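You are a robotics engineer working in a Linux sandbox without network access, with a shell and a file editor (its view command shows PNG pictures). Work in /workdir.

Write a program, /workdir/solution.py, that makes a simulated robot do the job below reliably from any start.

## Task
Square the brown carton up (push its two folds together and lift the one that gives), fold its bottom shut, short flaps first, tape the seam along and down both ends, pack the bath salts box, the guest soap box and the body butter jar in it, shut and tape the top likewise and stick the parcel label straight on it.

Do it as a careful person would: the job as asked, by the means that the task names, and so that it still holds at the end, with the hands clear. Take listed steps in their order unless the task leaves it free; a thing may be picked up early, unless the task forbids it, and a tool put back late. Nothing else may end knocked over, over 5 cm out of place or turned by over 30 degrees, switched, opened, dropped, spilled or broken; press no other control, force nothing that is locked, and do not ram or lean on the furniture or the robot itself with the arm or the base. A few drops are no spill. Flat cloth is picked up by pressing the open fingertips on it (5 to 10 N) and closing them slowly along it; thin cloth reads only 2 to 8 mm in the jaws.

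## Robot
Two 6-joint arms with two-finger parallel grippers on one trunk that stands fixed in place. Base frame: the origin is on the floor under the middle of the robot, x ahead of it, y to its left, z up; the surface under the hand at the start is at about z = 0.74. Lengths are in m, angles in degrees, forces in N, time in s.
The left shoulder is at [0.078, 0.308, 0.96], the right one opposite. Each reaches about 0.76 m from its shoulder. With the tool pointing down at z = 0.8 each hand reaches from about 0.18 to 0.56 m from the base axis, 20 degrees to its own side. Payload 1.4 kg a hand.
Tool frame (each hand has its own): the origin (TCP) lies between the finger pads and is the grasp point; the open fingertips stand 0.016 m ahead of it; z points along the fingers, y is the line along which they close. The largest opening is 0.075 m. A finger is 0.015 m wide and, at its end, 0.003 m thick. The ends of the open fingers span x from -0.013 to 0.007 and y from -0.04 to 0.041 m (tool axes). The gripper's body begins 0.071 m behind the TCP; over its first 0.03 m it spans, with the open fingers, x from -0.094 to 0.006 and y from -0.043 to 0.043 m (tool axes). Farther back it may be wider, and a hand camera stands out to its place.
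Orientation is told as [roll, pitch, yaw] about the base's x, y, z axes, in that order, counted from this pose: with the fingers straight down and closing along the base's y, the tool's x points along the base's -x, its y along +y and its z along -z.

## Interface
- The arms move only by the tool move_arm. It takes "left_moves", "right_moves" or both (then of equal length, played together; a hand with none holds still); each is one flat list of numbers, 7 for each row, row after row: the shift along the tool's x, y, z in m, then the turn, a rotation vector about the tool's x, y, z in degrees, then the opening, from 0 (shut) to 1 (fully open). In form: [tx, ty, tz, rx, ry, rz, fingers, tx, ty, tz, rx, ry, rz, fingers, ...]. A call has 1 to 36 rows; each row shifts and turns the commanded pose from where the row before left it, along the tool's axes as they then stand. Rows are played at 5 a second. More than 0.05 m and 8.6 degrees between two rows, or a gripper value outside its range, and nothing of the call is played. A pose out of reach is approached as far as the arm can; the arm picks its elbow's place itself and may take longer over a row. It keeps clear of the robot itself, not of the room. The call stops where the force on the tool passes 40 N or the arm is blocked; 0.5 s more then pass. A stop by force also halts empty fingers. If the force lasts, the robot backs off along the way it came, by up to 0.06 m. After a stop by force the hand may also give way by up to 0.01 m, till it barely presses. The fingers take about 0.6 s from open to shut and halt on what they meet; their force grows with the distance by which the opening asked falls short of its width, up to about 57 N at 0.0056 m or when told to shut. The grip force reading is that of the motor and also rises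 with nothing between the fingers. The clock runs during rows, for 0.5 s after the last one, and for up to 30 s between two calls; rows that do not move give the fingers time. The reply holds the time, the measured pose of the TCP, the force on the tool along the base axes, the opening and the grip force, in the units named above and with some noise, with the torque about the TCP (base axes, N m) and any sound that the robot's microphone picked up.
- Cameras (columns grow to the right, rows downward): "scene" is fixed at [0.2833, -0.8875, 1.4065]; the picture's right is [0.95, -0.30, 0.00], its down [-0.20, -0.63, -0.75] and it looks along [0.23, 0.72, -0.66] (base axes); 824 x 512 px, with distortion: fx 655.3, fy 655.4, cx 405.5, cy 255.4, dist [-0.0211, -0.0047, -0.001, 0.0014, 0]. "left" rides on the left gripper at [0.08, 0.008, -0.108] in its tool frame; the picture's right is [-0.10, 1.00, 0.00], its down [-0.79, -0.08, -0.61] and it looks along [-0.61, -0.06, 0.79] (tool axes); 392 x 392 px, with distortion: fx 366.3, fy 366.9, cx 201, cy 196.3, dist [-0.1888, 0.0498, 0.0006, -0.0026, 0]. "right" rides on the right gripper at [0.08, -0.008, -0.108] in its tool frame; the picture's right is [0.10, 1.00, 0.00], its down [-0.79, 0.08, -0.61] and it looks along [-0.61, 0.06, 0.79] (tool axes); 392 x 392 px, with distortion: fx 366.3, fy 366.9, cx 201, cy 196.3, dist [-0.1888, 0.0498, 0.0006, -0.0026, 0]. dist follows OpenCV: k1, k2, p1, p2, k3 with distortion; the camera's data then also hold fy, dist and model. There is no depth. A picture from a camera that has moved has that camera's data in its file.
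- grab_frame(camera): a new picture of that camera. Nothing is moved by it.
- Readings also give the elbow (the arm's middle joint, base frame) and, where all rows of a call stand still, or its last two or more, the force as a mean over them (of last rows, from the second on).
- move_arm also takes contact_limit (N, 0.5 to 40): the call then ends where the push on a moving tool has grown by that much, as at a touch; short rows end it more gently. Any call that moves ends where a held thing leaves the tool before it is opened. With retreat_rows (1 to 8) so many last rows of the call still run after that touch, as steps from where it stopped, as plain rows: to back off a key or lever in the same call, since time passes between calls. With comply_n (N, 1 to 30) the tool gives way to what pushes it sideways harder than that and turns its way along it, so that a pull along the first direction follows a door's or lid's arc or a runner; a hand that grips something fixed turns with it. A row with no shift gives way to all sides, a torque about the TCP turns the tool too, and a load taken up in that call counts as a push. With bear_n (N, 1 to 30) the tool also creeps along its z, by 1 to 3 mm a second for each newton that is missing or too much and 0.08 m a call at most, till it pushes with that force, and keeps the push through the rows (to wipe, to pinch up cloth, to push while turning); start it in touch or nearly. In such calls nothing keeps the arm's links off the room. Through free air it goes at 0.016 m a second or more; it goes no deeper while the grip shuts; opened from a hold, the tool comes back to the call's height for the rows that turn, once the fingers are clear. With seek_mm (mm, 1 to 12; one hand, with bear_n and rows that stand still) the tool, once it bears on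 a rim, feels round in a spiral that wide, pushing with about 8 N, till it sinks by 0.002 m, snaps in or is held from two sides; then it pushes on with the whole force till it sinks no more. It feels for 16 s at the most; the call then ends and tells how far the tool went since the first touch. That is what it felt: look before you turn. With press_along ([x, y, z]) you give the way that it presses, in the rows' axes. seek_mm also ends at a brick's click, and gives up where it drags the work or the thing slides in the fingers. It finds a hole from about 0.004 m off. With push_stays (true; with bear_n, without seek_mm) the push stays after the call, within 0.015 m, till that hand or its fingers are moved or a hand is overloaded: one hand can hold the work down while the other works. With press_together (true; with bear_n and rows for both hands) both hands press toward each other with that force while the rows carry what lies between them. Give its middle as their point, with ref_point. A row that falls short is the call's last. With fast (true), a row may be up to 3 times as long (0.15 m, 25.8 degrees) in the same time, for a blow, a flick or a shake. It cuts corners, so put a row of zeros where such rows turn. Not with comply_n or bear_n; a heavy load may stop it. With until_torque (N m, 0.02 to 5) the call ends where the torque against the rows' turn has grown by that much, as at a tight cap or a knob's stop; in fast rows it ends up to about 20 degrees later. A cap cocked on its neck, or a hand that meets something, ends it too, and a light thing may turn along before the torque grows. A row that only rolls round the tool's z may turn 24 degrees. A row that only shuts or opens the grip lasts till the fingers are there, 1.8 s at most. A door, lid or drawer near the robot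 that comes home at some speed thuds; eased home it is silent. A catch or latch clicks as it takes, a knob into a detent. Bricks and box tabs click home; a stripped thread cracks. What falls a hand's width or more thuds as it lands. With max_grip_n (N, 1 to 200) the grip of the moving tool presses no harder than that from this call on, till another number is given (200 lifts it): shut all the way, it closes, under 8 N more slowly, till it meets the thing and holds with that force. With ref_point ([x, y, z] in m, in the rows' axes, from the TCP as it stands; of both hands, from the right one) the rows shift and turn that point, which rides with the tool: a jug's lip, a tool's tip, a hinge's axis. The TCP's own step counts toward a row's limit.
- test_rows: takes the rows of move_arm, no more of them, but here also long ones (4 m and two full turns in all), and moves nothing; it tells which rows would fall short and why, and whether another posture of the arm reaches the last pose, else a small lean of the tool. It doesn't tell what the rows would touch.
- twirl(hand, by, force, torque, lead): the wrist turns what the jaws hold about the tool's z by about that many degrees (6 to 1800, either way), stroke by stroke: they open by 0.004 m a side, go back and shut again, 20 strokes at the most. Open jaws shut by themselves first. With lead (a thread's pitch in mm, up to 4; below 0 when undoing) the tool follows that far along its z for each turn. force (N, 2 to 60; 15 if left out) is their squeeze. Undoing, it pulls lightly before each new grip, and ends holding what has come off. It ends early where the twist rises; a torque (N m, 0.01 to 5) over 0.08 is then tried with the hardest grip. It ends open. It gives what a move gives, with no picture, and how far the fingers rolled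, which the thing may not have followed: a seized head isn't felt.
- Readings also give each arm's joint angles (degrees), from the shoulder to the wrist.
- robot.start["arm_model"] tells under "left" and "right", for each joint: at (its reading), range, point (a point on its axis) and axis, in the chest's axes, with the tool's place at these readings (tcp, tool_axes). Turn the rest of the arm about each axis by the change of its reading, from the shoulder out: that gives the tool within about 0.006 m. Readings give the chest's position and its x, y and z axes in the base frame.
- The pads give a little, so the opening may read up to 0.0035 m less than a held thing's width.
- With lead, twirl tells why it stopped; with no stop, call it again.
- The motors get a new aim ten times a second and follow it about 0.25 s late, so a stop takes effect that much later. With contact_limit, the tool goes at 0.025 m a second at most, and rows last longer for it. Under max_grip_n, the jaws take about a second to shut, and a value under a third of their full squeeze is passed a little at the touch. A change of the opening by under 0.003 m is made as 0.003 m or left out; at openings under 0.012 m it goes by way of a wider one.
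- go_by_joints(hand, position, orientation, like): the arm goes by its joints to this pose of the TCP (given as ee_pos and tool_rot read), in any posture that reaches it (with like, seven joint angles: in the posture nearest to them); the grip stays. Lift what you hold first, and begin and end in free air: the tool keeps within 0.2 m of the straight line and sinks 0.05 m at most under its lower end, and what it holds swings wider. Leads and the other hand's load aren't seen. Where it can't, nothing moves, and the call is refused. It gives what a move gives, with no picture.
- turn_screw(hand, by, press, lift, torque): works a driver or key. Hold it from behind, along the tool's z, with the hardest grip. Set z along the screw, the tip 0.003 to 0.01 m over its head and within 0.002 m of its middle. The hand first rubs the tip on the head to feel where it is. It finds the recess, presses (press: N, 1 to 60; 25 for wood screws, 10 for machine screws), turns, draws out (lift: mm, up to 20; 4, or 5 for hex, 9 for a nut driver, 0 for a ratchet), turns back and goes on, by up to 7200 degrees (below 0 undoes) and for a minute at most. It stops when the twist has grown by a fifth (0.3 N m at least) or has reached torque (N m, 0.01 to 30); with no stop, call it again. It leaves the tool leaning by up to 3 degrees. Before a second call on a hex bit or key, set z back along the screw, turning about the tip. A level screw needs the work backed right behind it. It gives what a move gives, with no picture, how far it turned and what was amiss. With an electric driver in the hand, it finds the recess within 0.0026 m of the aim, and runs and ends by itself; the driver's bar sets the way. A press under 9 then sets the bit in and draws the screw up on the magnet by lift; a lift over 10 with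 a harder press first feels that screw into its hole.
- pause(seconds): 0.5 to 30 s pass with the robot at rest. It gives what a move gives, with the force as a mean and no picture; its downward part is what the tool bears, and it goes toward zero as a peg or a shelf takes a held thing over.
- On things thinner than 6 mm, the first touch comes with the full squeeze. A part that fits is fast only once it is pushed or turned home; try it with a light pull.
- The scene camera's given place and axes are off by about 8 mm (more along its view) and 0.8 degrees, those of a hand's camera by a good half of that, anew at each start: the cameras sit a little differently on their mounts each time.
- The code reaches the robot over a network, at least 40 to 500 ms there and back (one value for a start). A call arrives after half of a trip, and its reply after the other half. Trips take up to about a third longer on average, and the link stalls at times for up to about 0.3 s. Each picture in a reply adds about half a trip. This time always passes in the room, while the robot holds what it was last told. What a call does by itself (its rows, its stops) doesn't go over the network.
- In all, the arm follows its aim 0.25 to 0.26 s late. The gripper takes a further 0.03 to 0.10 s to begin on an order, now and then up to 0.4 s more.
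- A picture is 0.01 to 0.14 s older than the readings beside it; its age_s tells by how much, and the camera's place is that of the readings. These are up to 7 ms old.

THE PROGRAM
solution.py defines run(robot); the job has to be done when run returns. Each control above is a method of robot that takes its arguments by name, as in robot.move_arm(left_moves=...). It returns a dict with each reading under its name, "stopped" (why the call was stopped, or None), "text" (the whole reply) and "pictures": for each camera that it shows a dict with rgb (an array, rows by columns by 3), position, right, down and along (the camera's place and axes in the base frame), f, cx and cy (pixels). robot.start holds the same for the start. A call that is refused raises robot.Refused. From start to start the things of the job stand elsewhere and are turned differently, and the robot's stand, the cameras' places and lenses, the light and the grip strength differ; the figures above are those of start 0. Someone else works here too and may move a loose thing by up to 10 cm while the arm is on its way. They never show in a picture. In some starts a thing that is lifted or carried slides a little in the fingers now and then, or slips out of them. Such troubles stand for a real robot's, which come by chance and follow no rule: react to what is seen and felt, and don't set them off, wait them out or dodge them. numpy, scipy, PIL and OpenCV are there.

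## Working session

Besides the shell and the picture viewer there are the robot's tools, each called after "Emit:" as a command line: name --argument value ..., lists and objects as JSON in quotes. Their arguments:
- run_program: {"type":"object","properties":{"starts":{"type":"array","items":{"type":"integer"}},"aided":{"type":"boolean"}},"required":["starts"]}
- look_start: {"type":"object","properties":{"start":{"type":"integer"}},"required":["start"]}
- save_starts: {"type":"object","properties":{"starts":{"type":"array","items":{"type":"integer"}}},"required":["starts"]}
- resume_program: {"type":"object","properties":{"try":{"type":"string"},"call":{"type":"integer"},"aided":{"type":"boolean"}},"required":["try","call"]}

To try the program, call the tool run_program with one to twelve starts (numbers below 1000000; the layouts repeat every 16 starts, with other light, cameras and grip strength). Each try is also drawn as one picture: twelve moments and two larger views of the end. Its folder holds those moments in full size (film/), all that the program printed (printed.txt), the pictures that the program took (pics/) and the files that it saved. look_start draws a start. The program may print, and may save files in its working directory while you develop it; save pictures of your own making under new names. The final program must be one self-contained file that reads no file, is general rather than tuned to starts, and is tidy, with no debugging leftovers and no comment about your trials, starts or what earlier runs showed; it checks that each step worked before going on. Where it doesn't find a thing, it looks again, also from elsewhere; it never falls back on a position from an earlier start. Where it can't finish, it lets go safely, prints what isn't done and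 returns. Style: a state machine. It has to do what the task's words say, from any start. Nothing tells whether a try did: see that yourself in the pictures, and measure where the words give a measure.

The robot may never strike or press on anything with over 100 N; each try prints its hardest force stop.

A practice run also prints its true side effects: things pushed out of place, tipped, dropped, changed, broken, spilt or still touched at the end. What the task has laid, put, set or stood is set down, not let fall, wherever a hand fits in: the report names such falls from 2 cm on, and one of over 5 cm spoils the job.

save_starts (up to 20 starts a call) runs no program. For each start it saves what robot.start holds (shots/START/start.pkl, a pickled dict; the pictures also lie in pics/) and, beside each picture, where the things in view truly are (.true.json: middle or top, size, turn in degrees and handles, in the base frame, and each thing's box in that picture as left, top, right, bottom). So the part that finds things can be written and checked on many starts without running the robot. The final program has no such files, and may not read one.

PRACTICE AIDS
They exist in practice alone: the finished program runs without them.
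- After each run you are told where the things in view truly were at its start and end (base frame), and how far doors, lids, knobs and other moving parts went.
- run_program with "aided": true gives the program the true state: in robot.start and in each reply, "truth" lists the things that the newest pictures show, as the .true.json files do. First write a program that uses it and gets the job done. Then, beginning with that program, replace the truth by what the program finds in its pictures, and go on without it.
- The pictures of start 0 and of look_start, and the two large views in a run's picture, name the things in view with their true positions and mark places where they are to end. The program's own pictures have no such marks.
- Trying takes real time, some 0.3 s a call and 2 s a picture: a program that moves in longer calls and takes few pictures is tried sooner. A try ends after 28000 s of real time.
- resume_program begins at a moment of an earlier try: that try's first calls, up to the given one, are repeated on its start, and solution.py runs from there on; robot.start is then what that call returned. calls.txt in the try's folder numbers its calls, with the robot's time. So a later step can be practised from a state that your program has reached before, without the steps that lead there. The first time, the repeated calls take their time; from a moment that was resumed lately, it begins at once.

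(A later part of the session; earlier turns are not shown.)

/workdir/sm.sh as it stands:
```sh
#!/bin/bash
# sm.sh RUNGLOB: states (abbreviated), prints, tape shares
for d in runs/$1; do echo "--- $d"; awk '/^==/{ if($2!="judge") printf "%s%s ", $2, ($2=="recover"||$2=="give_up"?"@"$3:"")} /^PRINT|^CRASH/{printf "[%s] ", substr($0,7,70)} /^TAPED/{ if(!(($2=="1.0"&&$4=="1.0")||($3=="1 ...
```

Emit:
run_program --starts '[60,61,62,63,64,65,66,67,68,75]' --aided true

```text
start 60: the program ran to its end; ended at 2087 s after 1092 calls; force stops 0; side effects: none; picture: runs/126_start60/film.png
truly, at the start (base frame, m): brown carton middle [0.433, -0.267, 0.742], turned -82.0 degrees; bath salts box middle [0.49, 0.0, 0.763], turned -90.0 degrees; brown carton inside top [0.389, -0.274, 0.828], turned -82.0 degrees; guest soap box middle [0.395, 0.042, 0.759], turned -90.0 degrees; body butter jar middle [0.395, -0.055, 0.764], turned -90.0 degrees; parcel label middle [0.601, -0.024, 0.815], turned -92.0 degrees; brown carton left bottom flap middle [0.339, -0.246, 0.749], turned to 0.0 degrees (shut 90.0, open 0.0); brown carton front bottom flap middle [0.34, -0.281, 0.742], turned to 0.0 degrees (shut 90.0, open 0.0); brown carton left wall middle [0.428, -0.233, 0.749], turned to 2.0 degrees (shut 90.0, open 0.0); brown carton left top flap middle [0.517, -0.22, 0.749], turned to 0.0 degrees (shut 90.0, open 0.0); brown carton back bottom flap middle [0.365, -0.449, 0.752], turned to 0.0 degrees (shut 90.0, open 0.0); brown carton front top flap middle [0.526, -0.254, 0.742], turned to 0.0 degrees (shut 90.0, open 0.0); brown carton back wall middle [0.458, -0.436, 0.752], turned to 178.0 degrees (shut 90.0, open 0.0); brown carton right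 bottom flap middle [0.374, -0.483, 0.745], turned to -0.0 degrees (shut 90.0, open 0.0); toiletries tray middle [0.44, 0.0, 0.745], turned -90.0 degrees; brown carton right wall middle [0.463, -0.471, 0.745], turned to 2.0 degrees (shut 90.0, open 0.0)
truly, at the end (base frame, m): brown carton middle [0.542, -0.282, 0.792], turned -88.0 degrees; parcel label middle [0.414, -0.288, 0.845], turned -178.0 degrees; brown carton right top flap middle [0.458, -0.364, 0.839], turned to 89.9 degrees (shut 90.0, open 0.0); brown carton back top flap middle [0.411, -0.286, 0.843], turned to 90.1 degrees (shut 90.0, open 0.0); brown carton front top flap middle [0.499, -0.284, 0.843], turned to 90.1 degrees (shut 90.0, open 0.0); brown carton back wall middle [0.368, -0.287, 0.792], turned to 89.6 degrees (shut 90.0, open 0.0); brown carton right wall middle [0.459, -0.407, 0.792], turned to 90.4 degrees (shut 90.0, open 0.0); brown carton left top flap middle [0.452, -0.206, 0.839], turned to 89.9 degrees (shut 90.0, open 0.0); brown carton left wall middle [0.451, -0.163, 0.792], turned to 90.4 degrees (shut 90.0, open 0.0); blue tape gun middle [0.488, -0.704, 0.769], turned 21.0 degrees; carton leaflet middle [0.775, -0.345, 0.873], turned -88.0 degrees
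truly, parts that move: brown carton left bottom flap turns from 90 (shut) to 0 (open) degrees: 0 at the start, 0 to 101.4 on the way, 89.7 at the end; brown carton front bottom flap turns from 90 (shut) to 0 (open) degrees: 0 at the start, -1.6 to 90.3 on the way, 90 at the end; brown carton left wall turns from 90 (shut) to 0 (open) degrees: 2 at the start, 2 to 135 on the way, 90.4 at the end; brown carton left top flap turns from 90 (shut) to 0 (open) degrees: 0 at the start, 0 to 106.9 on the way, 89.9 at the end; brown carton back bottom flap turns from 90 (shut) to 0 (open) degrees: 0 at the start, -3.6 to 90.3 on the way, 90 at the end; brown carton front top flap turns from 90 (shut) to 0 (open) degrees: 0 at the start, -1.6 to 90.3 on the way, 90.1 at the end; brown carton back wall turns from 90 (shut) to 0 (open) degrees: 178 at the start, 45 to 178 on the way, 89.6 at the end; brown carton right bottom flap turns from 90 (shut) to 0 (open) degrees: -0 at the start, -0.5 to 107.4 on the way, 89.7 at the end
tape: the gun has been moved
short_flaps: the short flaps jam

start 61: the program ran to its end; ended at 2073 s after 1058 calls; force stops 0; side effects: none; picture: runs/126_start61/film.png
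truly, at the start (base frame, m): brown carton middle [0.538, -0.282, 0.742], turned -82.0 degrees; bath salts box middle [0.559, -0.007, 0.763], turned -87.0 degrees; brown carton inside top [0.494, -0.288, 0.828], turned -82.0 degrees; guest soap box middle [0.462, 0.031, 0.759], turned -87.0 degrees; body butter jar middle [0.466, -0.066, 0.764], turned -87.0 degrees; parcel label middle [0.676, -0.039, 0.815], turned -87.0 degrees; brown carton left bottom flap middle [0.444, -0.259, 0.749], turned to 0.0 degrees (shut 90.0, open 0.0); brown carton front bottom flap middle [0.445, -0.295, 0.742], turned to 0.0 degrees (shut 90.0, open 0.0); brown carton left wall middle [0.533, -0.247, 0.749], turned to 2.0 degrees (shut 90.0, open 0.0); brown carton back bottom flap middle [0.469, -0.463, 0.752], turned to 0.0 degrees (shut 90.0, open 0.0); brown carton right bottom flap middle [0.477, -0.497, 0.745], turned to -0.0 degrees (shut 90.0, open 0.0); brown carton back wall middle [0.562, -0.45, 0.752], turned to 178.0 degrees (shut 90.0, open 0.0); brown carton left top flap middle [0.622, -0.234, 0.749], turned to 0.0 degrees (shut 90.0, open 0.0); brown carton front top flap middle [0.631, -0.269, 0.742], turned to 0.0 degrees (shut 90.0, open 0.0); toiletries tray middle [0.509, -0.009, 0.745], turned -87.0 degrees
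truly, at the end (base frame, m): brown carton middle [0.554, -0.295, 0.792], turned -91.0 degrees; parcel label middle [0.429, -0.297, 0.845], turned 178.0 degrees; brown carton right top flap middle [0.466, -0.372, 0.839], turned to 89.9 degrees (shut 90.0, open 0.0); brown carton back top flap middle [0.424, -0.292, 0.843], turned to 90.2 degrees (shut 90.0, open 0.0); brown carton back wall middle [0.381, -0.291, 0.792], turned to 90.0 degrees (shut 90.0, open 0.0); brown carton right wall middle [0.465, -0.415, 0.792], turned to 90.0 degrees (shut 90.0, open 0.0); brown carton front top flap middle [0.511, -0.294, 0.843], turned to 90.0 degrees (shut 90.0, open 0.0); brown carton left top flap middle [0.469, -0.215, 0.839], turned to 89.9 degrees (shut 90.0, open 0.0); brown carton left wall middle [0.47, -0.171, 0.792], turned to 90.0 degrees (shut 90.0, open 0.0); blue tape gun middle [0.532, -0.665, 0.769], turned -26.0 degrees
truly, parts that move: brown carton left bottom flap turns from 90 (shut) to 0 (open) degrees: 0 at the start, 0 to 105.6 on the way, 89.7 at the end; brown carton front bottom flap turns from 90 (shut) to 0 (open) degrees: 0 at the start, -2.6 to 90.3 on the way, 90 at the end; brown carton left wall turns from 90 (shut) to 0 (open) degrees: 2 at the start, 2 to 135 on the way, 90 at the end; brown carton back bottom flap turns from 90 (shut) to 0 (open) degrees: 0 at the start, -3.9 to 90.3 on the way, 90 at the end; brown carton right bottom flap turns from 90 (shut) to 0 (open) degrees: -0 at the start, -0 to 114.1 on the way, 89.7 at the end; brown carton back wall turns from 90 (shut) to 0 (open) degrees: 178 at the start, 45 to 178 on the way, 90 at the end; brown carton left top flap turns from 90 (shut) to 0 (open) degrees: 0 at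 the start, 0 to 114.2 on the way, 89.9 at the end; brown carton front top flap turns from 90 (shut) to 0 (open) degrees: 0 at the start, -1.3 to 90.3 on the way, 90 at the end

start 62: the program ran to its end; ended at 2223 s after 1075 calls; force stops 0; side effects: none; picture: runs/126_start62/film.png
truly, at the start (base frame, m): brown carton middle [0.51, -0.205, 0.742], turned -90.0 degrees; bath salts box middle [0.54, 0.05, 0.763], turned -90.0 degrees; brown carton inside top [0.465, -0.205, 0.828], turned -90.0 degrees; guest soap box middle [0.445, 0.092, 0.759], turned -90.0 degrees; body butter jar middle [0.445, -0.005, 0.764], turned -90.0 degrees; parcel label middle [0.684, 0.02, 0.815], turned -90.0 degrees; brown carton front bottom flap middle [0.416, -0.205, 0.742], turned to 0.0 degrees (shut 90.0, open 0.0); brown carton left bottom flap middle [0.42, -0.17, 0.749], turned to 0.0 degrees (shut 90.0, open 0.0); brown carton back bottom flap middle [0.416, -0.375, 0.752], turned to 0.0 degrees (shut 90.0, open 0.0); brown carton left wall middle [0.51, -0.17, 0.749], turned to 2.0 degrees (shut 90.0, open 0.0); brown carton back wall middle [0.51, -0.375, 0.752], turned to 178.0 degrees (shut 90.0, open 0.0); brown carton left top flap middle [0.6, -0.17, 0.749], turned to 0.0 degrees (shut 90.0, open 0.0); brown carton front top flap middle [0.604, -0.205, 0.742], turned to 0.0 degrees (shut 90.0, open 0.0); brown carton back top flap middle [0.604, -0.375, 0.752], turned to 0.0 degrees (shut 90.0, open 0.0); toiletries tray middle [0.49, 0.05, 0.745], turned -90.0 degrees
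truly, at the end (base frame, m): brown carton middle [0.549, -0.232, 0.792], turned -87.0 degrees; parcel label middle [0.427, -0.243, 0.845], turned -179.0 degrees; brown carton right top flap middle [0.467, -0.314, 0.839], turned to 89.8 degrees (shut 90.0, open 0.0); brown carton back top flap middle [0.419, -0.237, 0.843], turned to 90.1 degrees (shut 90.0, open 0.0); brown carton right wall middle [0.468, -0.357, 0.792], turned to 90.1 degrees (shut 90.0, open 0.0); brown carton back wall middle [0.376, -0.239, 0.792], turned to 89.9 degrees (shut 90.0, open 0.0); brown carton front top flap middle [0.506, -0.234, 0.843], turned to 90.1 degrees (shut 90.0, open 0.0); brown carton left top flap middle [0.459, -0.157, 0.839], turned to 89.8 degrees (shut 90.0, open 0.0); brown carton left wall middle [0.457, -0.114, 0.792], turned to 90.1 degrees (shut 90.0, open 0.0); blue tape gun middle [0.539, -0.62, 0.769], turned 0.0 degrees; toiletries tray middle [0.49, 0.05, 0.745], turned -90.0 degrees
truly, parts that move: brown carton front bottom flap turns from 90 (shut) to 0 (open) degrees: 0 at the start, -3.1 to 90.3 on the way, 90 at the end; brown carton left bottom flap turns from 90 (shut) to 0 (open) degrees: 0 at the start, -0.1 to 106.9 on the way, 89.7 at the end; brown carton back bottom flap turns from 90 (shut) to 0 (open) degrees: 0 at the start, -7.7 to 90.3 on the way, 90 at the end; brown carton left wall turns from 90 (shut) to 0 (open) degrees: 2 at the start, 2 to 135 on the way, 90.1 at the end; brown carton back wall turns from 90 (shut) to 0 (open) degrees: 178 at the start, 45 to 178 on the way, 89.9 at the end; brown carton left top flap turns from 90 (shut) to 0 (open) degrees: 0 at the start, 0 to 110.3 on the way, 89.8 at the end; brown carton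 front top flap turns from 90 (shut) to 0 (open) degrees: 0 at the start, -1.1 to 90.3 on the way, 90.1 at the end; brown carton back top flap turns from 90 (shut) to 0 (open) degrees: 0 at the start, -1 to 90.3 on the way, 90.1 at the end
pack: stopped in row 4 (left hand): the held thing left the tool; the commanded pose is now the

start 63: the program ran to its end; ended at 1821 s after 1083 calls; force stops 0; side effects: none; picture: runs/126_start63/film.png
truly, at the start (base frame, m): brown carton middle [0.51, -0.205, 0.742], turned -90.0 degrees; bath salts box middle [0.54, 0.05, 0.763], turned -90.0 degrees; brown carton inside top [0.465, -0.205, 0.828], turned -90.0 degrees; guest soap box middle [0.445, 0.092, 0.759], turned -90.0 degrees; body butter jar middle [0.445, -0.005, 0.764], turned -90.0 degrees; parcel label middle [0.684, 0.02, 0.815], turned -90.0 degrees; brown carton left bottom flap middle [0.42, -0.17, 0.749], turned to 0.0 degrees (shut 90.0, open 0.0); brown carton front bottom flap middle [0.416, -0.205, 0.742], turned to 0.0 degrees (shut 90.0, open 0.0); brown carton left wall middle [0.51, -0.17, 0.749], turned to 2.0 degrees (shut 90.0, open 0.0); brown carton back bottom flap middle [0.416, -0.375, 0.752], turned to 0.0 degrees (shut 90.0, open 0.0); toiletries tray middle [0.49, 0.05, 0.745], turned -90.0 degrees; brown carton back wall middle [0.51, -0.375, 0.752], turned to 178.0 degrees (shut 90.0, open 0.0); brown carton left top flap middle [0.6, -0.17, 0.749], turned to 0.0 degrees (shut 90.0, open 0.0); brown carton front top flap middle [0.604, -0.205, 0.742], turned to 0.0 degrees (shut 90.0, open 0.0); brown carton back top flap middle [0.604, -0.375, 0.752], turned to 0.0 degrees (shut 90.0, open 0.0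)
truly, at the end (base frame, m): brown carton middle [0.544, -0.231, 0.792], turned -89.0 degrees; parcel label middle [0.417, -0.234, 0.845], turned -180.0 degrees; brown carton right top flap middle [0.459, -0.312, 0.839], turned to 89.8 degrees (shut 90.0, open 0.0); brown carton back top flap middle [0.414, -0.234, 0.843], turned to 89.9 degrees (shut 90.0, open 0.0); brown carton right wall middle [0.46, -0.355, 0.792], turned to 89.9 degrees (shut 90.0, open 0.0); brown carton front top flap middle [0.501, -0.232, 0.843], turned to 90.1 degrees (shut 90.0, open 0.0); brown carton back wall middle [0.371, -0.235, 0.792], turned to 90.1 degrees (shut 90.0, open 0.0); brown carton left top flap middle [0.455, -0.155, 0.839], turned to 89.8 degrees (shut 90.0, open 0.0); brown carton left wall middle [0.454, -0.112, 0.792], turned to 89.9 degrees (shut 90.0, open 0.0); blue tape gun middle [0.541, -0.616, 0.769], turned 0.0 degrees
truly, parts that move: brown carton left bottom flap turns from 90 (shut) to 0 (open) degrees: 0 at the start, -0.7 to 109.3 on the way, 89.7 at the end; brown carton front bottom flap turns from 90 (shut) to 0 (open) degrees: 0 at the start, -2.7 to 90.3 on the way, 90 at the end; brown carton left wall turns from 90 (shut) to 0 (open) degrees: 2 at the start, 2 to 135 on the way, 89.9 at the end; brown carton back bottom flap turns from 90 (shut) to 0 (open) degrees: 0 at the start, -7.4 to 90.3 on the way, 90 at the end; brown carton back wall turns from 90 (shut) to 0 (open) degrees: 178 at the start, 45 to 178 on the way, 90.1 at the end; brown carton left top flap turns from 90 (shut) to 0 (open) degrees: 0 at the start, 0 to 107.4 on the way, 89.8 at the end; brown carton front top flap turns from 90 (shut) to 0 (open) degrees: 0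 at the start, -1.6 to 90.3 on the way, 90.1 at the end; brown carton back top flap turns from 90 (shut) to 0 (open) degrees: 0 at the start, -0.4 to 90 on the way, 89.9 at the end

start 64: the program ran to its end; ended at 2050 s after 1088 calls; force stops 0; side effects: none; picture: runs/126_start64/film.png
truly, at the start (base frame, m): brown carton middle [0.499, -0.241, 0.742], turned -100.0 degrees; bath salts box middle [0.547, 0.049, 0.763], turned -89.0 degrees; brown carton inside top [0.455, -0.234, 0.828], turned -100.0 degrees; guest soap box middle [0.452, 0.089, 0.759], turned -89.0 degrees; body butter jar middle [0.454, -0.008, 0.764], turned -89.0 degrees; parcel label middle [0.674, 0.067, 0.815], turned -96.0 degrees; brown carton front bottom flap middle [0.406, -0.225, 0.742], turned to 0.0 degrees (shut 90.0, open 0.0); brown carton left bottom flap middle [0.417, -0.191, 0.749], turned to 0.0 degrees (shut 90.0, open 0.0); brown carton back bottom flap middle [0.376, -0.392, 0.752], turned to 0.0 degrees (shut 90.0, open 0.0); brown carton left wall middle [0.505, -0.207, 0.749], turned to 2.0 degrees (shut 90.0, open 0.0); brown carton back wall middle [0.469, -0.409, 0.752], turned to 178.0 degrees (shut 90.0, open 0.0); brown carton left top flap middle [0.594, -0.223, 0.749], turned to 0.0 degrees (shut 90.0, open 0.0); brown carton front top flap middle [0.591, -0.258, 0.742], turned to 0.0 degrees (shut 90.0, open 0.0); brown carton back top flap middle [0.561, -0.425, 0.752], turned to 0.0 degrees (shut 90.0, open 0.0); toiletries tray middle [0.497, 0.048, 0.745], turned -89.0 degrees
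truly, at the end (base frame, m): brown carton middle [0.55, -0.226, 0.792], turned -83.0 degrees; parcel label middle [0.424, -0.24, 0.845], turned -174.0 degrees; brown carton right top flap middle [0.473, -0.314, 0.839], turned to 89.8 degrees (shut 90.0, open 0.0); brown carton back top flap middle [0.42, -0.24, 0.843], turned to 90.1 degrees (shut 90.0, open 0.0); brown carton right wall middle [0.478, -0.357, 0.792], turned to 90.4 degrees (shut 90.0, open 0.0); brown carton back wall middle [0.377, -0.245, 0.792], turned to 89.6 degrees (shut 90.0, open 0.0); brown carton front top flap middle [0.507, -0.231, 0.843], turned to 90.1 degrees (shut 90.0, open 0.0); brown carton left top flap middle [0.454, -0.157, 0.839], turned to 89.8 degrees (shut 90.0, open 0.0); brown carton left wall middle [0.449, -0.115, 0.792], turned to 90.4 degrees (shut 90.0, open 0.0); blue tape gun middle [0.522, -0.636, 0.769], turned 1.0 degrees
truly, parts that move: brown carton front bottom flap turns from 90 (shut) to 0 (open) degrees: 0 at the start, -2.3 to 90.3 on the way, 90 at the end; brown carton left bottom flap turns from 90 (shut) to 0 (open) degrees: 0 at the start, 0 to 105.3 on the way, 89.7 at the end; brown carton back bottom flap turns from 90 (shut) to 0 (open) degrees: 0 at the start, -11.2 to 90.3 on the way, 90 at the end; brown carton left wall turns from 90 (shut) to 0 (open) degrees: 2 at the start, 2 to 135 on the way, 90.4 at the end; brown carton back wall turns from 90 (shut) to 0 (open) degrees: 178 at the start, 45 to 178 on the way, 89.6 at the end; brown carton left top flap turns from 90 (shut) to 0 (open) degrees: 0 at the start, 0 to 108.1 on the way, 89.8 at the end; brown carton front top flap turns from 90 (shut) to 0 (open) degrees: 0 at the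 start, -1.5 to 90.3 on the way, 90.1 at the end; brown carton back top flap turns from 90 (shut) to 0 (open) degrees: 0 at the start, -0.1 to 90.3 on the way, 90.1 at the end
tape: stopped in row 4 (right hand): the held thing left the tool; the commanded pose is now the

start 65: the program ran to its end; ended at 1769 s after 1038 calls; force stops 0; side effects: none; picture: runs/126_start65/film.png
truly, at the start (base frame, m): brown carton middle [0.507, -0.204, 0.742], turned -85.0 degrees; bath salts box middle [0.54, 0.05, 0.763], turned -90.0 degrees; brown carton inside top [0.463, -0.208, 0.828], turned -85.0 degrees; guest soap box middle [0.445, 0.092, 0.759], turned -90.0 degrees; body butter jar middle [0.445, -0.005, 0.764], turned -90.0 degrees; parcel label middle [0.683, 0.057, 0.815], turned -88.0 degrees; brown carton left bottom flap middle [0.415, -0.176, 0.749], turned to 0.0 degrees (shut 90.0, open 0.0); brown carton front bottom flap middle [0.414, -0.212, 0.742], turned to 0.0 degrees (shut 90.0, open 0.0); brown carton left wall middle [0.505, -0.169, 0.749], turned to 2.0 degrees (shut 90.0, open 0.0); brown carton back bottom flap middle [0.427, -0.381, 0.752], turned to 0.0 degrees (shut 90.0, open 0.0); brown carton right bottom flap middle [0.434, -0.416, 0.745], turned to -0.0 degrees (shut 90.0, open 0.0); brown carton back wall middle [0.521, -0.373, 0.752], turned to 178.0 degrees (shut 90.0, open 0.0); brown carton left top flap middle [0.594, -0.162, 0.749], turned to 0.0 degrees (shut 90.0, open 0.0); brown carton right wall middle [0.524, -0.409, 0.745], turned to 2.0 degrees (shut 90.0, open 0.0); brown carton front top flap middle [0.601, -0.197, 0.742], turned to 0.0 degrees (shut 90.0, open 0.0); brown carton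 back top flap middle [0.614, -0.366, 0.752], turned to 0.0 degrees (shut 90.0, open 0.0)
truly, at the end (base frame, m): brown carton middle [0.56, -0.233, 0.792], turned -92.0 degrees; parcel label middle [0.434, -0.231, 0.845], turned 177.0 degrees; brown carton right top flap middle [0.471, -0.309, 0.839], turned to 89.8 degrees (shut 90.0, open 0.0); brown carton back top flap middle [0.43, -0.228, 0.843], turned to 90.0 degrees (shut 90.0, open 0.0); brown carton right wall middle [0.469, -0.352, 0.792], turned to 90.1 degrees (shut 90.0, open 0.0); brown carton front top flap middle [0.517, -0.232, 0.843], turned to 90.1 degrees (shut 90.0, open 0.0); brown carton back wall middle [0.386, -0.227, 0.792], turned to 89.9 degrees (shut 90.0, open 0.0); brown carton left top flap middle [0.476, -0.151, 0.839], turned to 89.8 degrees (shut 90.0, open 0.0); blue tape gun middle [0.529, -0.565, 0.769], turned -16.0 degrees; brown carton left wall middle [0.477, -0.108, 0.792], turned to 90.1 degrees (shut 90.0, open 0.0); toiletries tray middle [0.49, 0.05, 0.745], turned -90.0 degrees
truly, parts that move: brown carton left bottom flap turns from 90 (shut) to 0 (open) degrees: 0 at the start, 0 to 112 on the way, 89.7 at the end; brown carton front bottom flap turns from 90 (shut) to 0 (open) degrees: 0 at the start, -2.3 to 90.3 on the way, 90 at the end; brown carton left wall turns from 90 (shut) to 0 (open) degrees: 2 at the start, 2 to 135 on the way, 90.1 at the end; brown carton back bottom flap turns from 90 (shut) to 0 (open) degrees: 0 at the start, -10.3 to 90.3 on the way, 90 at the end; brown carton right bottom flap turns from 90 (shut) to 0 (open) degrees: -0 at the start, -0 to 106.4 on the way, 89.7 at the end; brown carton back wall turns from 90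 (shut) to 0 (open) degrees: 178 at the start, 45 to 178 on the way, 89.9 at the end; brown carton left top flap turns from 90 (shut) to 0 (open) degrees: 0 at the start, 0 to 106.5 on the way, 89.8 at the end; brown carton right wall turns from 90 (shut) to 0 (open) degrees: 2 at the start, 2 to 135 on the way, 90.1 at the end

start 66: the program ran to its end; ended at 1776 s after 1055 calls; force stops 0; side effects: none; picture: runs/126_start66/film.png
truly, at the start (base frame, m): brown carton middle [0.509, -0.158, 0.742], turned -108.0 degrees; bath salts box middle [0.54, 0.1, 0.763], turned -90.0 degrees; brown carton inside top [0.467, -0.144, 0.828], turned -108.0 degrees; guest soap box middle [0.445, 0.142, 0.759], turned -90.0 degrees; body butter jar middle [0.445, 0.045, 0.764], turned -90.0 degrees; parcel label middle [0.655, 0.108, 0.815], turned -97.0 degrees; brown carton front bottom flap middle [0.42, -0.129, 0.742], turned to 0.0 degrees (shut 90.0, open 0.0); brown carton left bottom flap middle [0.434, -0.097, 0.749], turned to 0.0 degrees (shut 90.0, open 0.0); brown carton back bottom flap middle [0.368, -0.291, 0.752], turned to 0.0 degrees (shut 90.0, open 0.0); brown carton left wall middle [0.52, -0.124, 0.749], turned to 2.0 degrees (shut 90.0, open 0.0); brown carton back wall middle [0.458, -0.32, 0.752], turned to 178.0 degrees (shut 90.0, open 0.0); brown carton left top flap middle [0.605, -0.151, 0.749], turned to 0.0 degrees (shut 90.0, open 0.0); toiletries tray middle [0.49, 0.1, 0.745], turned -90.0 degrees; brown carton front top flap middle [0.599, -0.186, 0.742], turned to 0.0 degrees (shut 90.0, open 0.0); brown carton back top flap middle [0.547, -0.348, 0.752], turned to 0.0 degrees (shut 90.0, open 0.0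)
truly, at the end (base frame, m): brown carton middle [0.558, -0.179, 0.792], turned -88.0 degrees; parcel label middle [0.436, -0.184, 0.845], turned -179.0 degrees; brown carton right top flap middle [0.473, -0.26, 0.839], turned to 89.8 degrees (shut 90.0, open 0.0); brown carton right wall middle [0.474, -0.303, 0.792], turned to 89.9 degrees (shut 90.0, open 0.0); brown carton back top flap middle [0.428, -0.182, 0.843], turned to 89.8 degrees (shut 90.0, open 0.0); brown carton back wall middle [0.384, -0.183, 0.792], turned to 90.1 degrees (shut 90.0, open 0.0); brown carton front top flap middle [0.515, -0.18, 0.843], turned to 90.1 degrees (shut 90.0, open 0.0); brown carton left top flap middle [0.469, -0.102, 0.839], turned to 89.8 degrees (shut 90.0, open 0.0); blue tape gun middle [0.519, -0.58, 0.769], turned -18.0 degrees; brown carton left wall middle [0.468, -0.059, 0.792], turned to 89.9 degrees (shut 90.0, open 0.0); toiletries tray middle [0.49, 0.104, 0.745], turned -91.0 degrees
truly, parts that move: brown carton front bottom flap turns from 90 (shut) to 0 (open) degrees: 0 at the start, -5.2 to 90.3 on the way, 90 at the end; brown carton left bottom flap turns from 90 (shut) to 0 (open) degrees: 0 at the start, 0 to 104.9 on the way, 89.7 at the end; brown carton back bottom flap turns from 90 (shut) to 0 (open) degrees: 0 at the start, -9.2 to 90.3 on the way, 90 at the end; brown carton left wall turns from 90 (shut) to 0 (open) degrees: 2 at the start, 2 to 135 on the way, 89.9 at the end; brown carton back wall turns from 90 (shut) to 0 (open) degrees: 178 at the start, 45 to 178 on the way, 90.1 at the end; brown carton left top flap turns from 90 (shut) to 0 (open) degrees: 0 at the start, 0 to 110.2 on the way, 89.8 at the end; brown carton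 front top flap turns from 90 (shut) to 0 (open) degrees: 0 at the start, -2.1 to 90.3 on the way, 90.1 at the end; brown carton back top flap turns from 90 (shut) to 0 (open) degrees: 0 at the start, -1.8 to 90 on the way, 89.8 at the end

start 67: the program ran to its end; ended at 1757 s after 1038 calls; force stops 0; side effects: none; picture: runs/126_start67/film.png
truly, at the start (base frame, m): brown carton middle [0.46, -0.155, 0.742], turned -90.0 degrees; bath salts box middle [0.473, 0.073, 0.763], turned -156.0 degrees; brown carton inside top [0.415, -0.155, 0.828], turned -90.0 degrees; guest soap box middle [0.473, 0.177, 0.759], turned -156.0 degrees; body butter jar middle [0.384, 0.138, 0.764], turned -156.0 degrees; parcel label middle [0.634, 0.07, 0.815], turned -90.0 degrees; brown carton left bottom flap middle [0.37, -0.12, 0.749], turned to 0.0 degrees (shut 90.0, open 0.0); brown carton front bottom flap middle [0.366, -0.155, 0.742], turned to 0.0 degrees (shut 90.0, open 0.0); brown carton left wall middle [0.46, -0.12, 0.749], turned to 2.0 degrees (shut 90.0, open 0.0); brown carton back bottom flap middle [0.366, -0.325, 0.752], turned to 0.0 degrees (shut 90.0, open 0.0); brown carton right bottom flap middle [0.37, -0.36, 0.745], turned to -0.0 degrees (shut 90.0, open 0.0); brown carton back wall middle [0.46, -0.325, 0.752], turned to 178.0 degrees (shut 90.0, open 0.0); brown carton left top flap middle [0.55, -0.12, 0.749], turned to 0.0 degrees (shut 90.0, open 0.0); brown carton front top flap middle [0.554, -0.155, 0.742], turned to 0.0 degrees (shut 90.0, open 0.0); brown carton right wall middle [0.46, -0.36, 0.745], turned to 2.0 degrees (shut 90.0, open 0.0); brown carton back top flap middle [0.554, -0.325, 0.752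], turned to 0.0 degrees (shut 90.0, open 0.0)
truly, at the end (base frame, m): brown carton middle [0.547, -0.198, 0.792], turned -88.0 degrees; parcel label middle [0.423, -0.202, 0.845], turned -179.0 degrees; brown carton right top flap middle [0.463, -0.279, 0.839], turned to 89.8 degrees (shut 90.0, open 0.0); brown carton back top flap middle [0.417, -0.202, 0.843], turned to 89.9 degrees (shut 90.0, open 0.0); brown carton right wall middle [0.465, -0.322, 0.792], turned to 89.9 degrees (shut 90.0, open 0.0); brown carton back wall middle [0.374, -0.204, 0.792], turned to 90.1 degrees (shut 90.0, open 0.0); brown carton front top flap middle [0.504, -0.199, 0.843], turned to 90.1 degrees (shut 90.0, open 0.0); brown carton left top flap middle [0.458, -0.122, 0.839], turned to 89.8 degrees (shut 90.0, open 0.0); blue tape gun middle [0.491, -0.568, 0.769], turned 0.0 degrees; brown carton left wall middle [0.456, -0.079, 0.792], turned to 89.9 degrees (shut 90.0, open 0.0); toiletries tray middle [0.453, 0.119, 0.745], turned -156.0 degrees
truly, parts that move: brown carton left bottom flap turns from 90 (shut) to 0 (open) degrees: 0 at the start, 0 to 106.6 on the way, 89.7 at the end; brown carton front bottom flap turns from 90 (shut) to 0 (open) degrees: 0 at the start, -4.7 to 90.3 on the way, 90 at the end; brown carton left wall turns from 90 (shut) to 0 (open) degrees: 2 at the start, 2 to 135 on the way, 89.9 at the end; brown carton back bottom flap turns from 90 (shut) to 0 (open) degrees: 0 at the start, -8 to 90.3 on the way, 90 at the end; brown carton right bottom flap turns from 90 (shut) to 0 (open) degrees: -0 at the start, -0 to 105.5 on the way, 89.7 at the end; brown carton back wall turns from 90 (shut) to 0 (open) degrees: 178 at the start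, 45 to 178 on the way, 90.1 at the end; brown carton left top flap turns from 90 (shut) to 0 (open) degrees: 0 at the start, 0 to 109.8 on the way, 89.8 at the end; brown carton front top flap turns from 90 (shut) to 0 (open) degrees: 0 at the start, -1.8 to 90.3 on the way, 90.1 at the end

start 68: the program ran to its end; ended at 1750 s after 1062 calls; force stops 0; side effects: none; picture: runs/126_start68/film.png
truly, at the start (base frame, m): brown carton middle [0.441, -0.113, 0.742], turned -81.0 degrees; bath salts box middle [0.49, 0.15, 0.763], turned -90.0 degrees; brown carton inside top [0.397, -0.121, 0.828], turned -81.0 degrees; guest soap box middle [0.395, 0.192, 0.759], turned -90.0 degrees; body butter jar middle [0.395, 0.095, 0.764], turned -90.0 degrees; parcel label middle [0.612, 0.141, 0.815], turned -99.0 degrees; brown carton left bottom flap middle [0.346, -0.094, 0.749], turned to 0.0 degrees (shut 90.0, open 0.0); brown carton front bottom flap middle [0.348, -0.129, 0.742], turned to 0.0 degrees (shut 90.0, open 0.0); brown carton left wall middle [0.435, -0.079, 0.749], turned to 2.0 degrees (shut 90.0, open 0.0); brown carton back bottom flap middle [0.376, -0.296, 0.752], turned to 0.0 degrees (shut 90.0, open 0.0); brown carton right bottom flap middle [0.385, -0.33, 0.745], turned to -0.0 degrees (shut 90.0, open 0.0); brown carton left top flap middle [0.524, -0.064, 0.749], turned to 0.0 degrees (shut 90.0, open 0.0); brown carton back wall middle [0.468, -0.281, 0.752], turned to 178.0 degrees (shut 90.0, open 0.0); brown carton front top flap middle [0.533, -0.098, 0.742], turned to 0.0 degrees (shut 90.0, open 0.0); brown carton right wall middle [0.474, -0.316, 0.745], turned to 2.0 degrees (shut 90.0, open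 0.0); toiletries tray middle [0.44, 0.15, 0.745], turned -90.0 degrees
truly, at the end (base frame, m): brown carton middle [0.557, -0.13, 0.792], turned -88.0 degrees; parcel label middle [0.43, -0.136, 0.845], turned -177.0 degrees; brown carton right top flap middle [0.473, -0.212, 0.839], turned to 89.9 degrees (shut 90.0, open 0.0); brown carton right wall middle [0.474, -0.255, 0.792], turned to 90.0 degrees (shut 90.0, open 0.0); blue tape gun middle [0.455, -0.489, 0.769], turned -2.0 degrees; brown carton back top flap middle [0.426, -0.134, 0.843], turned to 90.2 degrees (shut 90.0, open 0.0); brown carton back wall middle [0.383, -0.136, 0.792], turned to 90.0 degrees (shut 90.0, open 0.0); brown carton front top flap middle [0.513, -0.132, 0.843], turned to 90.1 degrees (shut 90.0, open 0.0); toiletries tray middle [0.44, 0.15, 0.745], turned -90.0 degrees; brown carton left top flap middle [0.467, -0.054, 0.839], turned to 89.9 degrees (shut 90.0, open 0.0); label feeder middle [0.637, 0.137, 0.777], turned -99.0 degrees; brown carton left wall middle [0.466, -0.011, 0.792], turned to 90.0 degrees (shut 90.0, open 0.0)
truly, parts that move: brown carton left bottom flap turns from 90 (shut) to 0 (open) degrees: 0 at the start, 0 to 103.3 on the way, 89.7 at the end; brown carton front bottom flap turns from 90 (shut) to 0 (open) degrees: 0 at the start, -4.4 to 90.3 on the way, 90 at the end; brown carton left wall turns from 90 (shut) to 0 (open) degrees: 2 at the start, 2 to 135 on the way, 90 at the end; brown carton back bottom flap turns from 90 (shut) to 0 (open) degrees: 0 at the start, -5.1 to 90.3 on the way, 90 at the end; brown carton right bottom flap turns from 90 (shut) to 0 (open) degrees: -0 at the start, -0 to 107.9 on the way, 89.7 at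 the end; brown carton left top flap turns from 90 (shut) to 0 (open) degrees: 0 at the start, 0 to 109.7 on the way, 89.9 at the end; brown carton back wall turns from 90 (shut) to 0 (open) degrees: 178 at the start, 45 to 178 on the way, 90 at the end; brown carton front top flap turns from 90 (shut) to 0 (open) degrees: 0 at the start, -2.6 to 90.3 on the way, 90.1 at the end
pack: stopped in row 3 (left hand): the held thing left the tool; the commanded pose is now the

start 75: the program ran to its end; ended at 1728 s after 1081 calls; force stops 0; side effects: none; picture: runs/126_start75/film.png
truly, at the start (base frame, m): brown carton middle [0.496, -0.181, 0.742], turned -87.0 degrees; bath salts box middle [0.504, 0.071, 0.763], turned -165.0 degrees; brown carton inside top [0.451, -0.183, 0.828], turned -87.0 degrees; guest soap box middle [0.52, 0.173, 0.759], turned -165.0 degrees; body butter jar middle [0.426, 0.149, 0.764], turned -165.0 degrees; parcel label middle [0.678, 0.088, 0.815], turned -78.0 degrees; brown carton left bottom flap middle [0.404, -0.15, 0.749], turned to 0.0 degrees (shut 90.0, open 0.0); brown carton front bottom flap middle [0.402, -0.186, 0.742], turned to 0.0 degrees (shut 90.0, open 0.0); brown carton left wall middle [0.494, -0.146, 0.749], turned to 2.0 degrees (shut 90.0, open 0.0); brown carton back bottom flap middle [0.411, -0.355, 0.752], turned to 0.0 degrees (shut 90.0, open 0.0); brown carton back wall middle [0.505, -0.35, 0.752], turned to 178.0 degrees (shut 90.0, open 0.0); brown carton left top flap middle [0.583, -0.141, 0.749], turned to 0.0 degrees (shut 90.0, open 0.0); brown carton front top flap middle [0.589, -0.175, 0.742], turned to 0.0 degrees (shut 90.0, open 0.0); brown carton back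 top flap middle [0.599, -0.345, 0.752], turned to 0.0 degrees (shut 90.0, open 0.0); toiletries tray middle [0.491, 0.119, 0.745], turned -165.0 degrees
truly, at the end (base frame, m): brown carton middle [0.55, -0.19, 0.792], turned -88.0 degrees; parcel label middle [0.427, -0.193, 0.845], turned -177.0 degrees; brown carton right top flap middle [0.466, -0.271, 0.839], turned to 89.8 degrees (shut 90.0, open 0.0); brown carton right wall middle [0.467, -0.314, 0.792], turned to 89.9 degrees (shut 90.0, open 0.0); brown carton back top flap middle [0.42, -0.193, 0.843], turned to 90.0 degrees (shut 90.0, open 0.0); brown carton back wall middle [0.377, -0.195, 0.792], turned to 90.1 degrees (shut 90.0, open 0.0); brown carton front top flap middle [0.507, -0.191, 0.843], turned to 90.1 degrees (shut 90.0, open 0.0); brown carton left top flap middle [0.461, -0.114, 0.839], turned to 89.8 degrees (shut 90.0, open 0.0); blue tape gun middle [0.509, -0.58, 0.769], turned -5.0 degrees; toiletries tray middle [0.491, 0.119, 0.745], turned -165.0 degrees; brown carton left wall middle [0.46, -0.07, 0.792], turned to 89.9 degrees (shut 90.0, open 0.0)
truly, parts that move: brown carton left bottom flap turns from 90 (shut) to 0 (open) degrees: 0 at the start, 0 to 108.1 on the way, 89.7 at the end; brown carton front bottom flap turns from 90 (shut) to 0 (open) degrees: 0 at the start, -3.6 to 90.3 on the way, 90 at the end; brown carton left wall turns from 90 (shut) to 0 (open) degrees: 2 at the start, 2 to 135 on the way, 89.9 at the end; brown carton back bottom flap turns from 90 (shut) to 0 (open) degrees: 0 at the start, -8.4 to 90.3 on the way, 90 at the end; brown carton back wall turns from 90 (shut) to 0 (open) degrees: 178 at the start, 45 to 178 on the way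, 90.1 at the end; brown carton left top flap turns from 90 (shut) to 0 (open) degrees: 0 at the start, 0 to 107.8 on the way, 89.8 at the end; brown carton front top flap turns from 90 (shut) to 0 (open) degrees: 0 at the start, -1.2 to 90.3 on the way, 90.1 at the end; brown carton back top flap turns from 90 (shut) to 0 (open) degrees: 0 at the start, -1.5 to 90 on the way, 90 at the end
```

```bash
cd /workdir; ./sm.sh "126*" | cut -c1-420; for d in runs/126*; do echo $d $(grep -h "^TRAY\|^END" $d/log.txt | tr '\n' ' ') $(grep -h "^IN " $d/log.txt | tail -1); done
```

```text
--- runs/126_start60
survey square stand FLAPS tape tape TAPE [tape: the gun has been moved] recover@398 tape tape turn_over PACK6 shift short_flaps [short_flaps: the short flaps jam] recover@658 spread FLAPS TAPE return_gun return_gun label press_label check_label finish END label(2,-41,2) yaw-0.0 tilt0(2,2)
--- runs/126_start61
survey square stand FLAPS tape TAPE turn_over PACK6 pack shift FLAPS TAPE return_gun return_gun label press_label check_label finish END label(5,-38,2) yaw-1.0 tilt0(2,2)
--- runs/126_start62
survey square stand FLAPS tape TAPE turn_over pack pack pack pack pack [pack: stopped in row 4 (left hand): the held thing left the tool; the ] recover@556 pack pack pack shift FLAPS TAPE return_gun return_gun label press_label check_label finish END label(6,-36,2) yaw-2.0 tilt0(2,2)
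--- runs/126_start63
survey square stand short_flaps shift far_flap shift near_flap tape TAPE turn_over PACK6 pack shift FLAPS TAPE return_gun return_gun label press_label check_label finish END label(0,-41,2) yaw-1.0 tilt0(2,2)
--- runs/126_start64
survey square stand FLAPS tape TAPE [tape: stopped in row 4 (right hand): the held thing left the tool; the] recover@392 tape turn_over PACK6 pack shift FLAPS TAPE return_gun return_gun label press_label check_label finish END label(0,-40,2) yaw-1.0 tilt0(2,2)
--- runs/126_start65
survey square stand FLAPS tape TAPE turn_over PACK6 pack shift FLAPS tape spin spin ? shift tape return_gun return_gun label press_label check_label finish END label(2,-39,2) yaw-1.0 tilt0(2,2)
--- runs/126_start66
survey square stand FLAPS tape TAPE turn_over PACK6 pack pack shift FLAPS TAPE return_gun return_gun label press_label check_label finish END label(2,-35,2) yaw-1.0 tilt0(2,3)
--- runs/126_start67
survey square stand ? FLAPS tape TAPE turn_over PACK6 pack pack shift FLAPS TAPE return_gun return_gun label press_label check_label finish END label(0,-38,2) yaw-1.0 tilt0(2,2)
--- runs/126_start68
survey square stand FLAPS tape TAPE turn_over PACK6 [pack: stopped in row 3 (left hand): the held thing left the tool; the ] recover@570 pack pack shift FLAPS TAPE return_gun return_gun label press_label check_label finish END label(2,-40,2) yaw1.0 tilt0(1,2)
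--- runs/126_start75
survey square stand FLAPS tape TAPE turn_over PACK6 pack pack pack shift FLAPS TAPE return_gun return_gun label press_label check_label finish END label(-1,-36,2) yaw1.0 tilt0(2,2)
runs/126_start60 TRAY [0.88 0.63] END label(2,-41,2) yaw-0.0 tilt0(2,2) IN salts(-3,42,26)t0 soap(-46,-37,22)t0 jar(42,-36,27)t0
runs/126_start61 TRAY [0.9 0.65] END label(5,-38,2) yaw-1.0 tilt0(2,2) IN salts(3,43,26)t0 soap(-46,-36,22)t0 jar(49,-37,27)t0
runs/126_start62 TRAY [0.91 0.58] END label(6,-36,2) yaw-2.0 tilt0(2,2) IN salts(-4,45,26)t0 soap(-48,-36,22)t0 jar(45,-31,27)t0
runs/126_start63 TRAY [0.92 0.6 ] END label(0,-41,2) yaw-1.0 tilt0(2,2) IN salts(-1,41,26)t0 soap(-43,-37,22)t0 jar(46,-35,27)t0
runs/126_start64 TRAY [0.94 0.6 ] END label(0,-40,2) yaw-1.0 tilt0(2,2) IN salts(2,43,26)t0 soap(-39,-35,22)t0 jar(46,-36,27)t0
runs/126_start65 TRAY [0.94 0.62] END label(2,-39,2) yaw-1.0 tilt0(2,2) IN salts(-2,38,26)t0 soap(-43,-38,22)t0 jar(45,-35,27)t0
runs/126_start66 TRAY [0.95 0.57] END label(2,-35,2) yaw-1.0 tilt0(2,3) IN salts(0,43,26)t0 soap(-43,-37,22)t0 jar(46,-34,27)t0
runs/126_start67 TRAY [0.94 0.48] END label(0,-38,2) yaw-1.0 tilt0(2,2) IN salts(-2,40,26)t0 soap(-47,-36,22)t0 jar(44,-35,27)t0
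runs/126_start68 TRAY [0.95 0.63] END label(2,-40,2) yaw1.0 tilt0(1,2) IN salts(-4,38,26)t0 soap(-45,-36,22)t0 jar(43,-34,27)t0
runs/126_start75 TRAY [0.96 0.51] END label(-1,-36,2) yaw1.0 tilt0(2,2) IN salts(0,41,26)t0 soap(-44,-36,22)t0 jar(45,-33,27)t0
```

```bash
cd /workdir && grep -n "^==\|TAPED\|DOUBT\|^CARTON" runs/126_start65/log.txt | sed -n '/tape 7/,$p' | cut -c1-150 | head -50; grep "^RES" runs/126*/log.txt | cut -c1-190
```

```text
579:== tape 709 t=1210
647:== judge 773 t=1319
650:CARTON up(472,-214,-90,90)(90,90,90,90) 366 0.78 miss(1,-2,0,0)(0,0,0,0)
651:TAPED 1.0 0.54 1.0
652:== spin 779 t=1328
662:== judge 793 t=1359
665:CARTON up(456,-234,-11,90)(90,90,90,90) 291 0.78 miss(0,0,0,0)(0,0,0,0)
666:== spin 799 t=1366
676:== judge 813 t=1393
679:DOUBT up(371,-217,-65,94)(90,90,90,90) -64 0.27
680:CARTON up(381,-217,-55,91)(90,90,90,90) 288 0.76 miss(0,-1,0,0)(0,0,0,0)
681:== shift 819 t=1401
696:== judge 837 t=1439
699:CARTON up(464,-235,-92,90)(90,90,90,90) 255 0.76 miss(0,-1,0,0)(0,0,0,0)
702:TAPED 0.54 1.0 0.0
703:== tape 849 t=1461
768:== judge 911 t=1556
771:CARTON up(465,-236,-92,90)(90,90,90,90) 395 0.84 miss(1,-2,0,0)(0,0,0,0)
772:TAPED 1.0 1.0 1.0
773:== return_gun 917 t=1565
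789:== return_gun 936 t=1604
792:== judge 940 t=1607
795:CARTON up(464,-237,-93,89)(90,90,90,90) 329 0.83 miss(0,-3,0,-1)(0,0,0,0)
796:TAPED 1.0 1.0 1.0
797:== label 946 t=1618
826:== press_label 987 t=1690
829:CARTON up(465,-232,-93,90)(90,90,90,90) 246 0.8 miss(1,1,0,0)(0,0,0,0)
864:== check_label 1029 t=1754
867:CARTON up(464,-234,-93,90)(90,90,90,90) 244 0.82 miss(0,-1,0,0)(0,0,0,0)
869:== finish 1035 t=1761
runs/126_start60/log.txt:RES gun(-12,-6,0) salts(-6,-5,0) soap(-5,-5,0) jar(-6,-4,0) label(-7,-6,0) tray(-9,-5,-1) leaflet@(675,-355,2) [-0.006  -0.0023 -0.397 ]
runs/126_start61/log.txt:RES gun(14,11,1) salts(3,10,0) soap(1,7,0) jar(3,7,0) label(3,11,1) tray(0,9,1) leaflet@(757,-383,8) [ 0.0023 -0.0008  1.0839]
runs/126_start62/log.txt:RES gun(0,6,1) salts(-9,6,1) soap(-10,4,1) jar(-8,4,0) label(-10,8,1) tray(-10,6,1) leaflet@(721,-281,1) [-0.0086 -0.0035  1.0223]
runs/126_start63/log.txt:RES gun(-4,-1,1) salts(-6,0,0) soap(-5,0,0) jar(-6,0,0) label(-8,-1,0) tray(-10,0,0) leaflet@(720,-291,0) [-0.006   0.0004 -0.0884]
runs/126_start64/log.txt:RES gun(-5,-1,0) salts(2,-1,0) soap(1,0,-1) jar(0,-1,0) label(0,-3,0) tray(-4,1,0) leaflet@(722,-280,6) [ 0.      0.0047 -0.6814]
runs/126_start65/log.txt:RES gun(-12,-3,0) salts(-6,-3,-1) soap(-5,-2,0) jar(-6,-2,0) label(-7,-7,-1) tray(-6,-2,-1) leaflet@(751,-347,11) [-0.0061  0.0031 -0.7302]
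runs/126_start66/log.txt:RES gun(-13,-8,1) salts(-9,-5,0) soap(-9,-4,-1) jar(-10,-5,0) label(-10,-6,-1) tray(-10,-4,0) leaflet@(709,-189,-15) [-0.0101 -0.0024 -0.3174]
runs/126_start67/log.txt:RES gun(-10,-2,0) salts(-4,-2,-1) soap(-4,-2,-1) jar(-3,-1,0) label(-6,-4,0) tray(-5,-3,-1) leaflet@(668,-244,-1) [-0.005   0.0013 -0.4433]
runs/126_start68/log.txt:RES gun(-13,-6,1) salts(-12,-1,0) soap(-12,0,-1) jar(-12,-1,0) label(-12,-3,0) tray(-12,0,0) leaflet@(688,-198,7) [-0.0133  0.0019 -0.4961]
runs/126_start75/log.txt:RES gun(-2,4,1) salts(-4,3,0) soap(-4,5,0) jar(-3,4,0) label(-5,4,0) tray(-3,5,0) leaflet@(698,-220,-11) [-0.0034  0.0026  0.1859]
```

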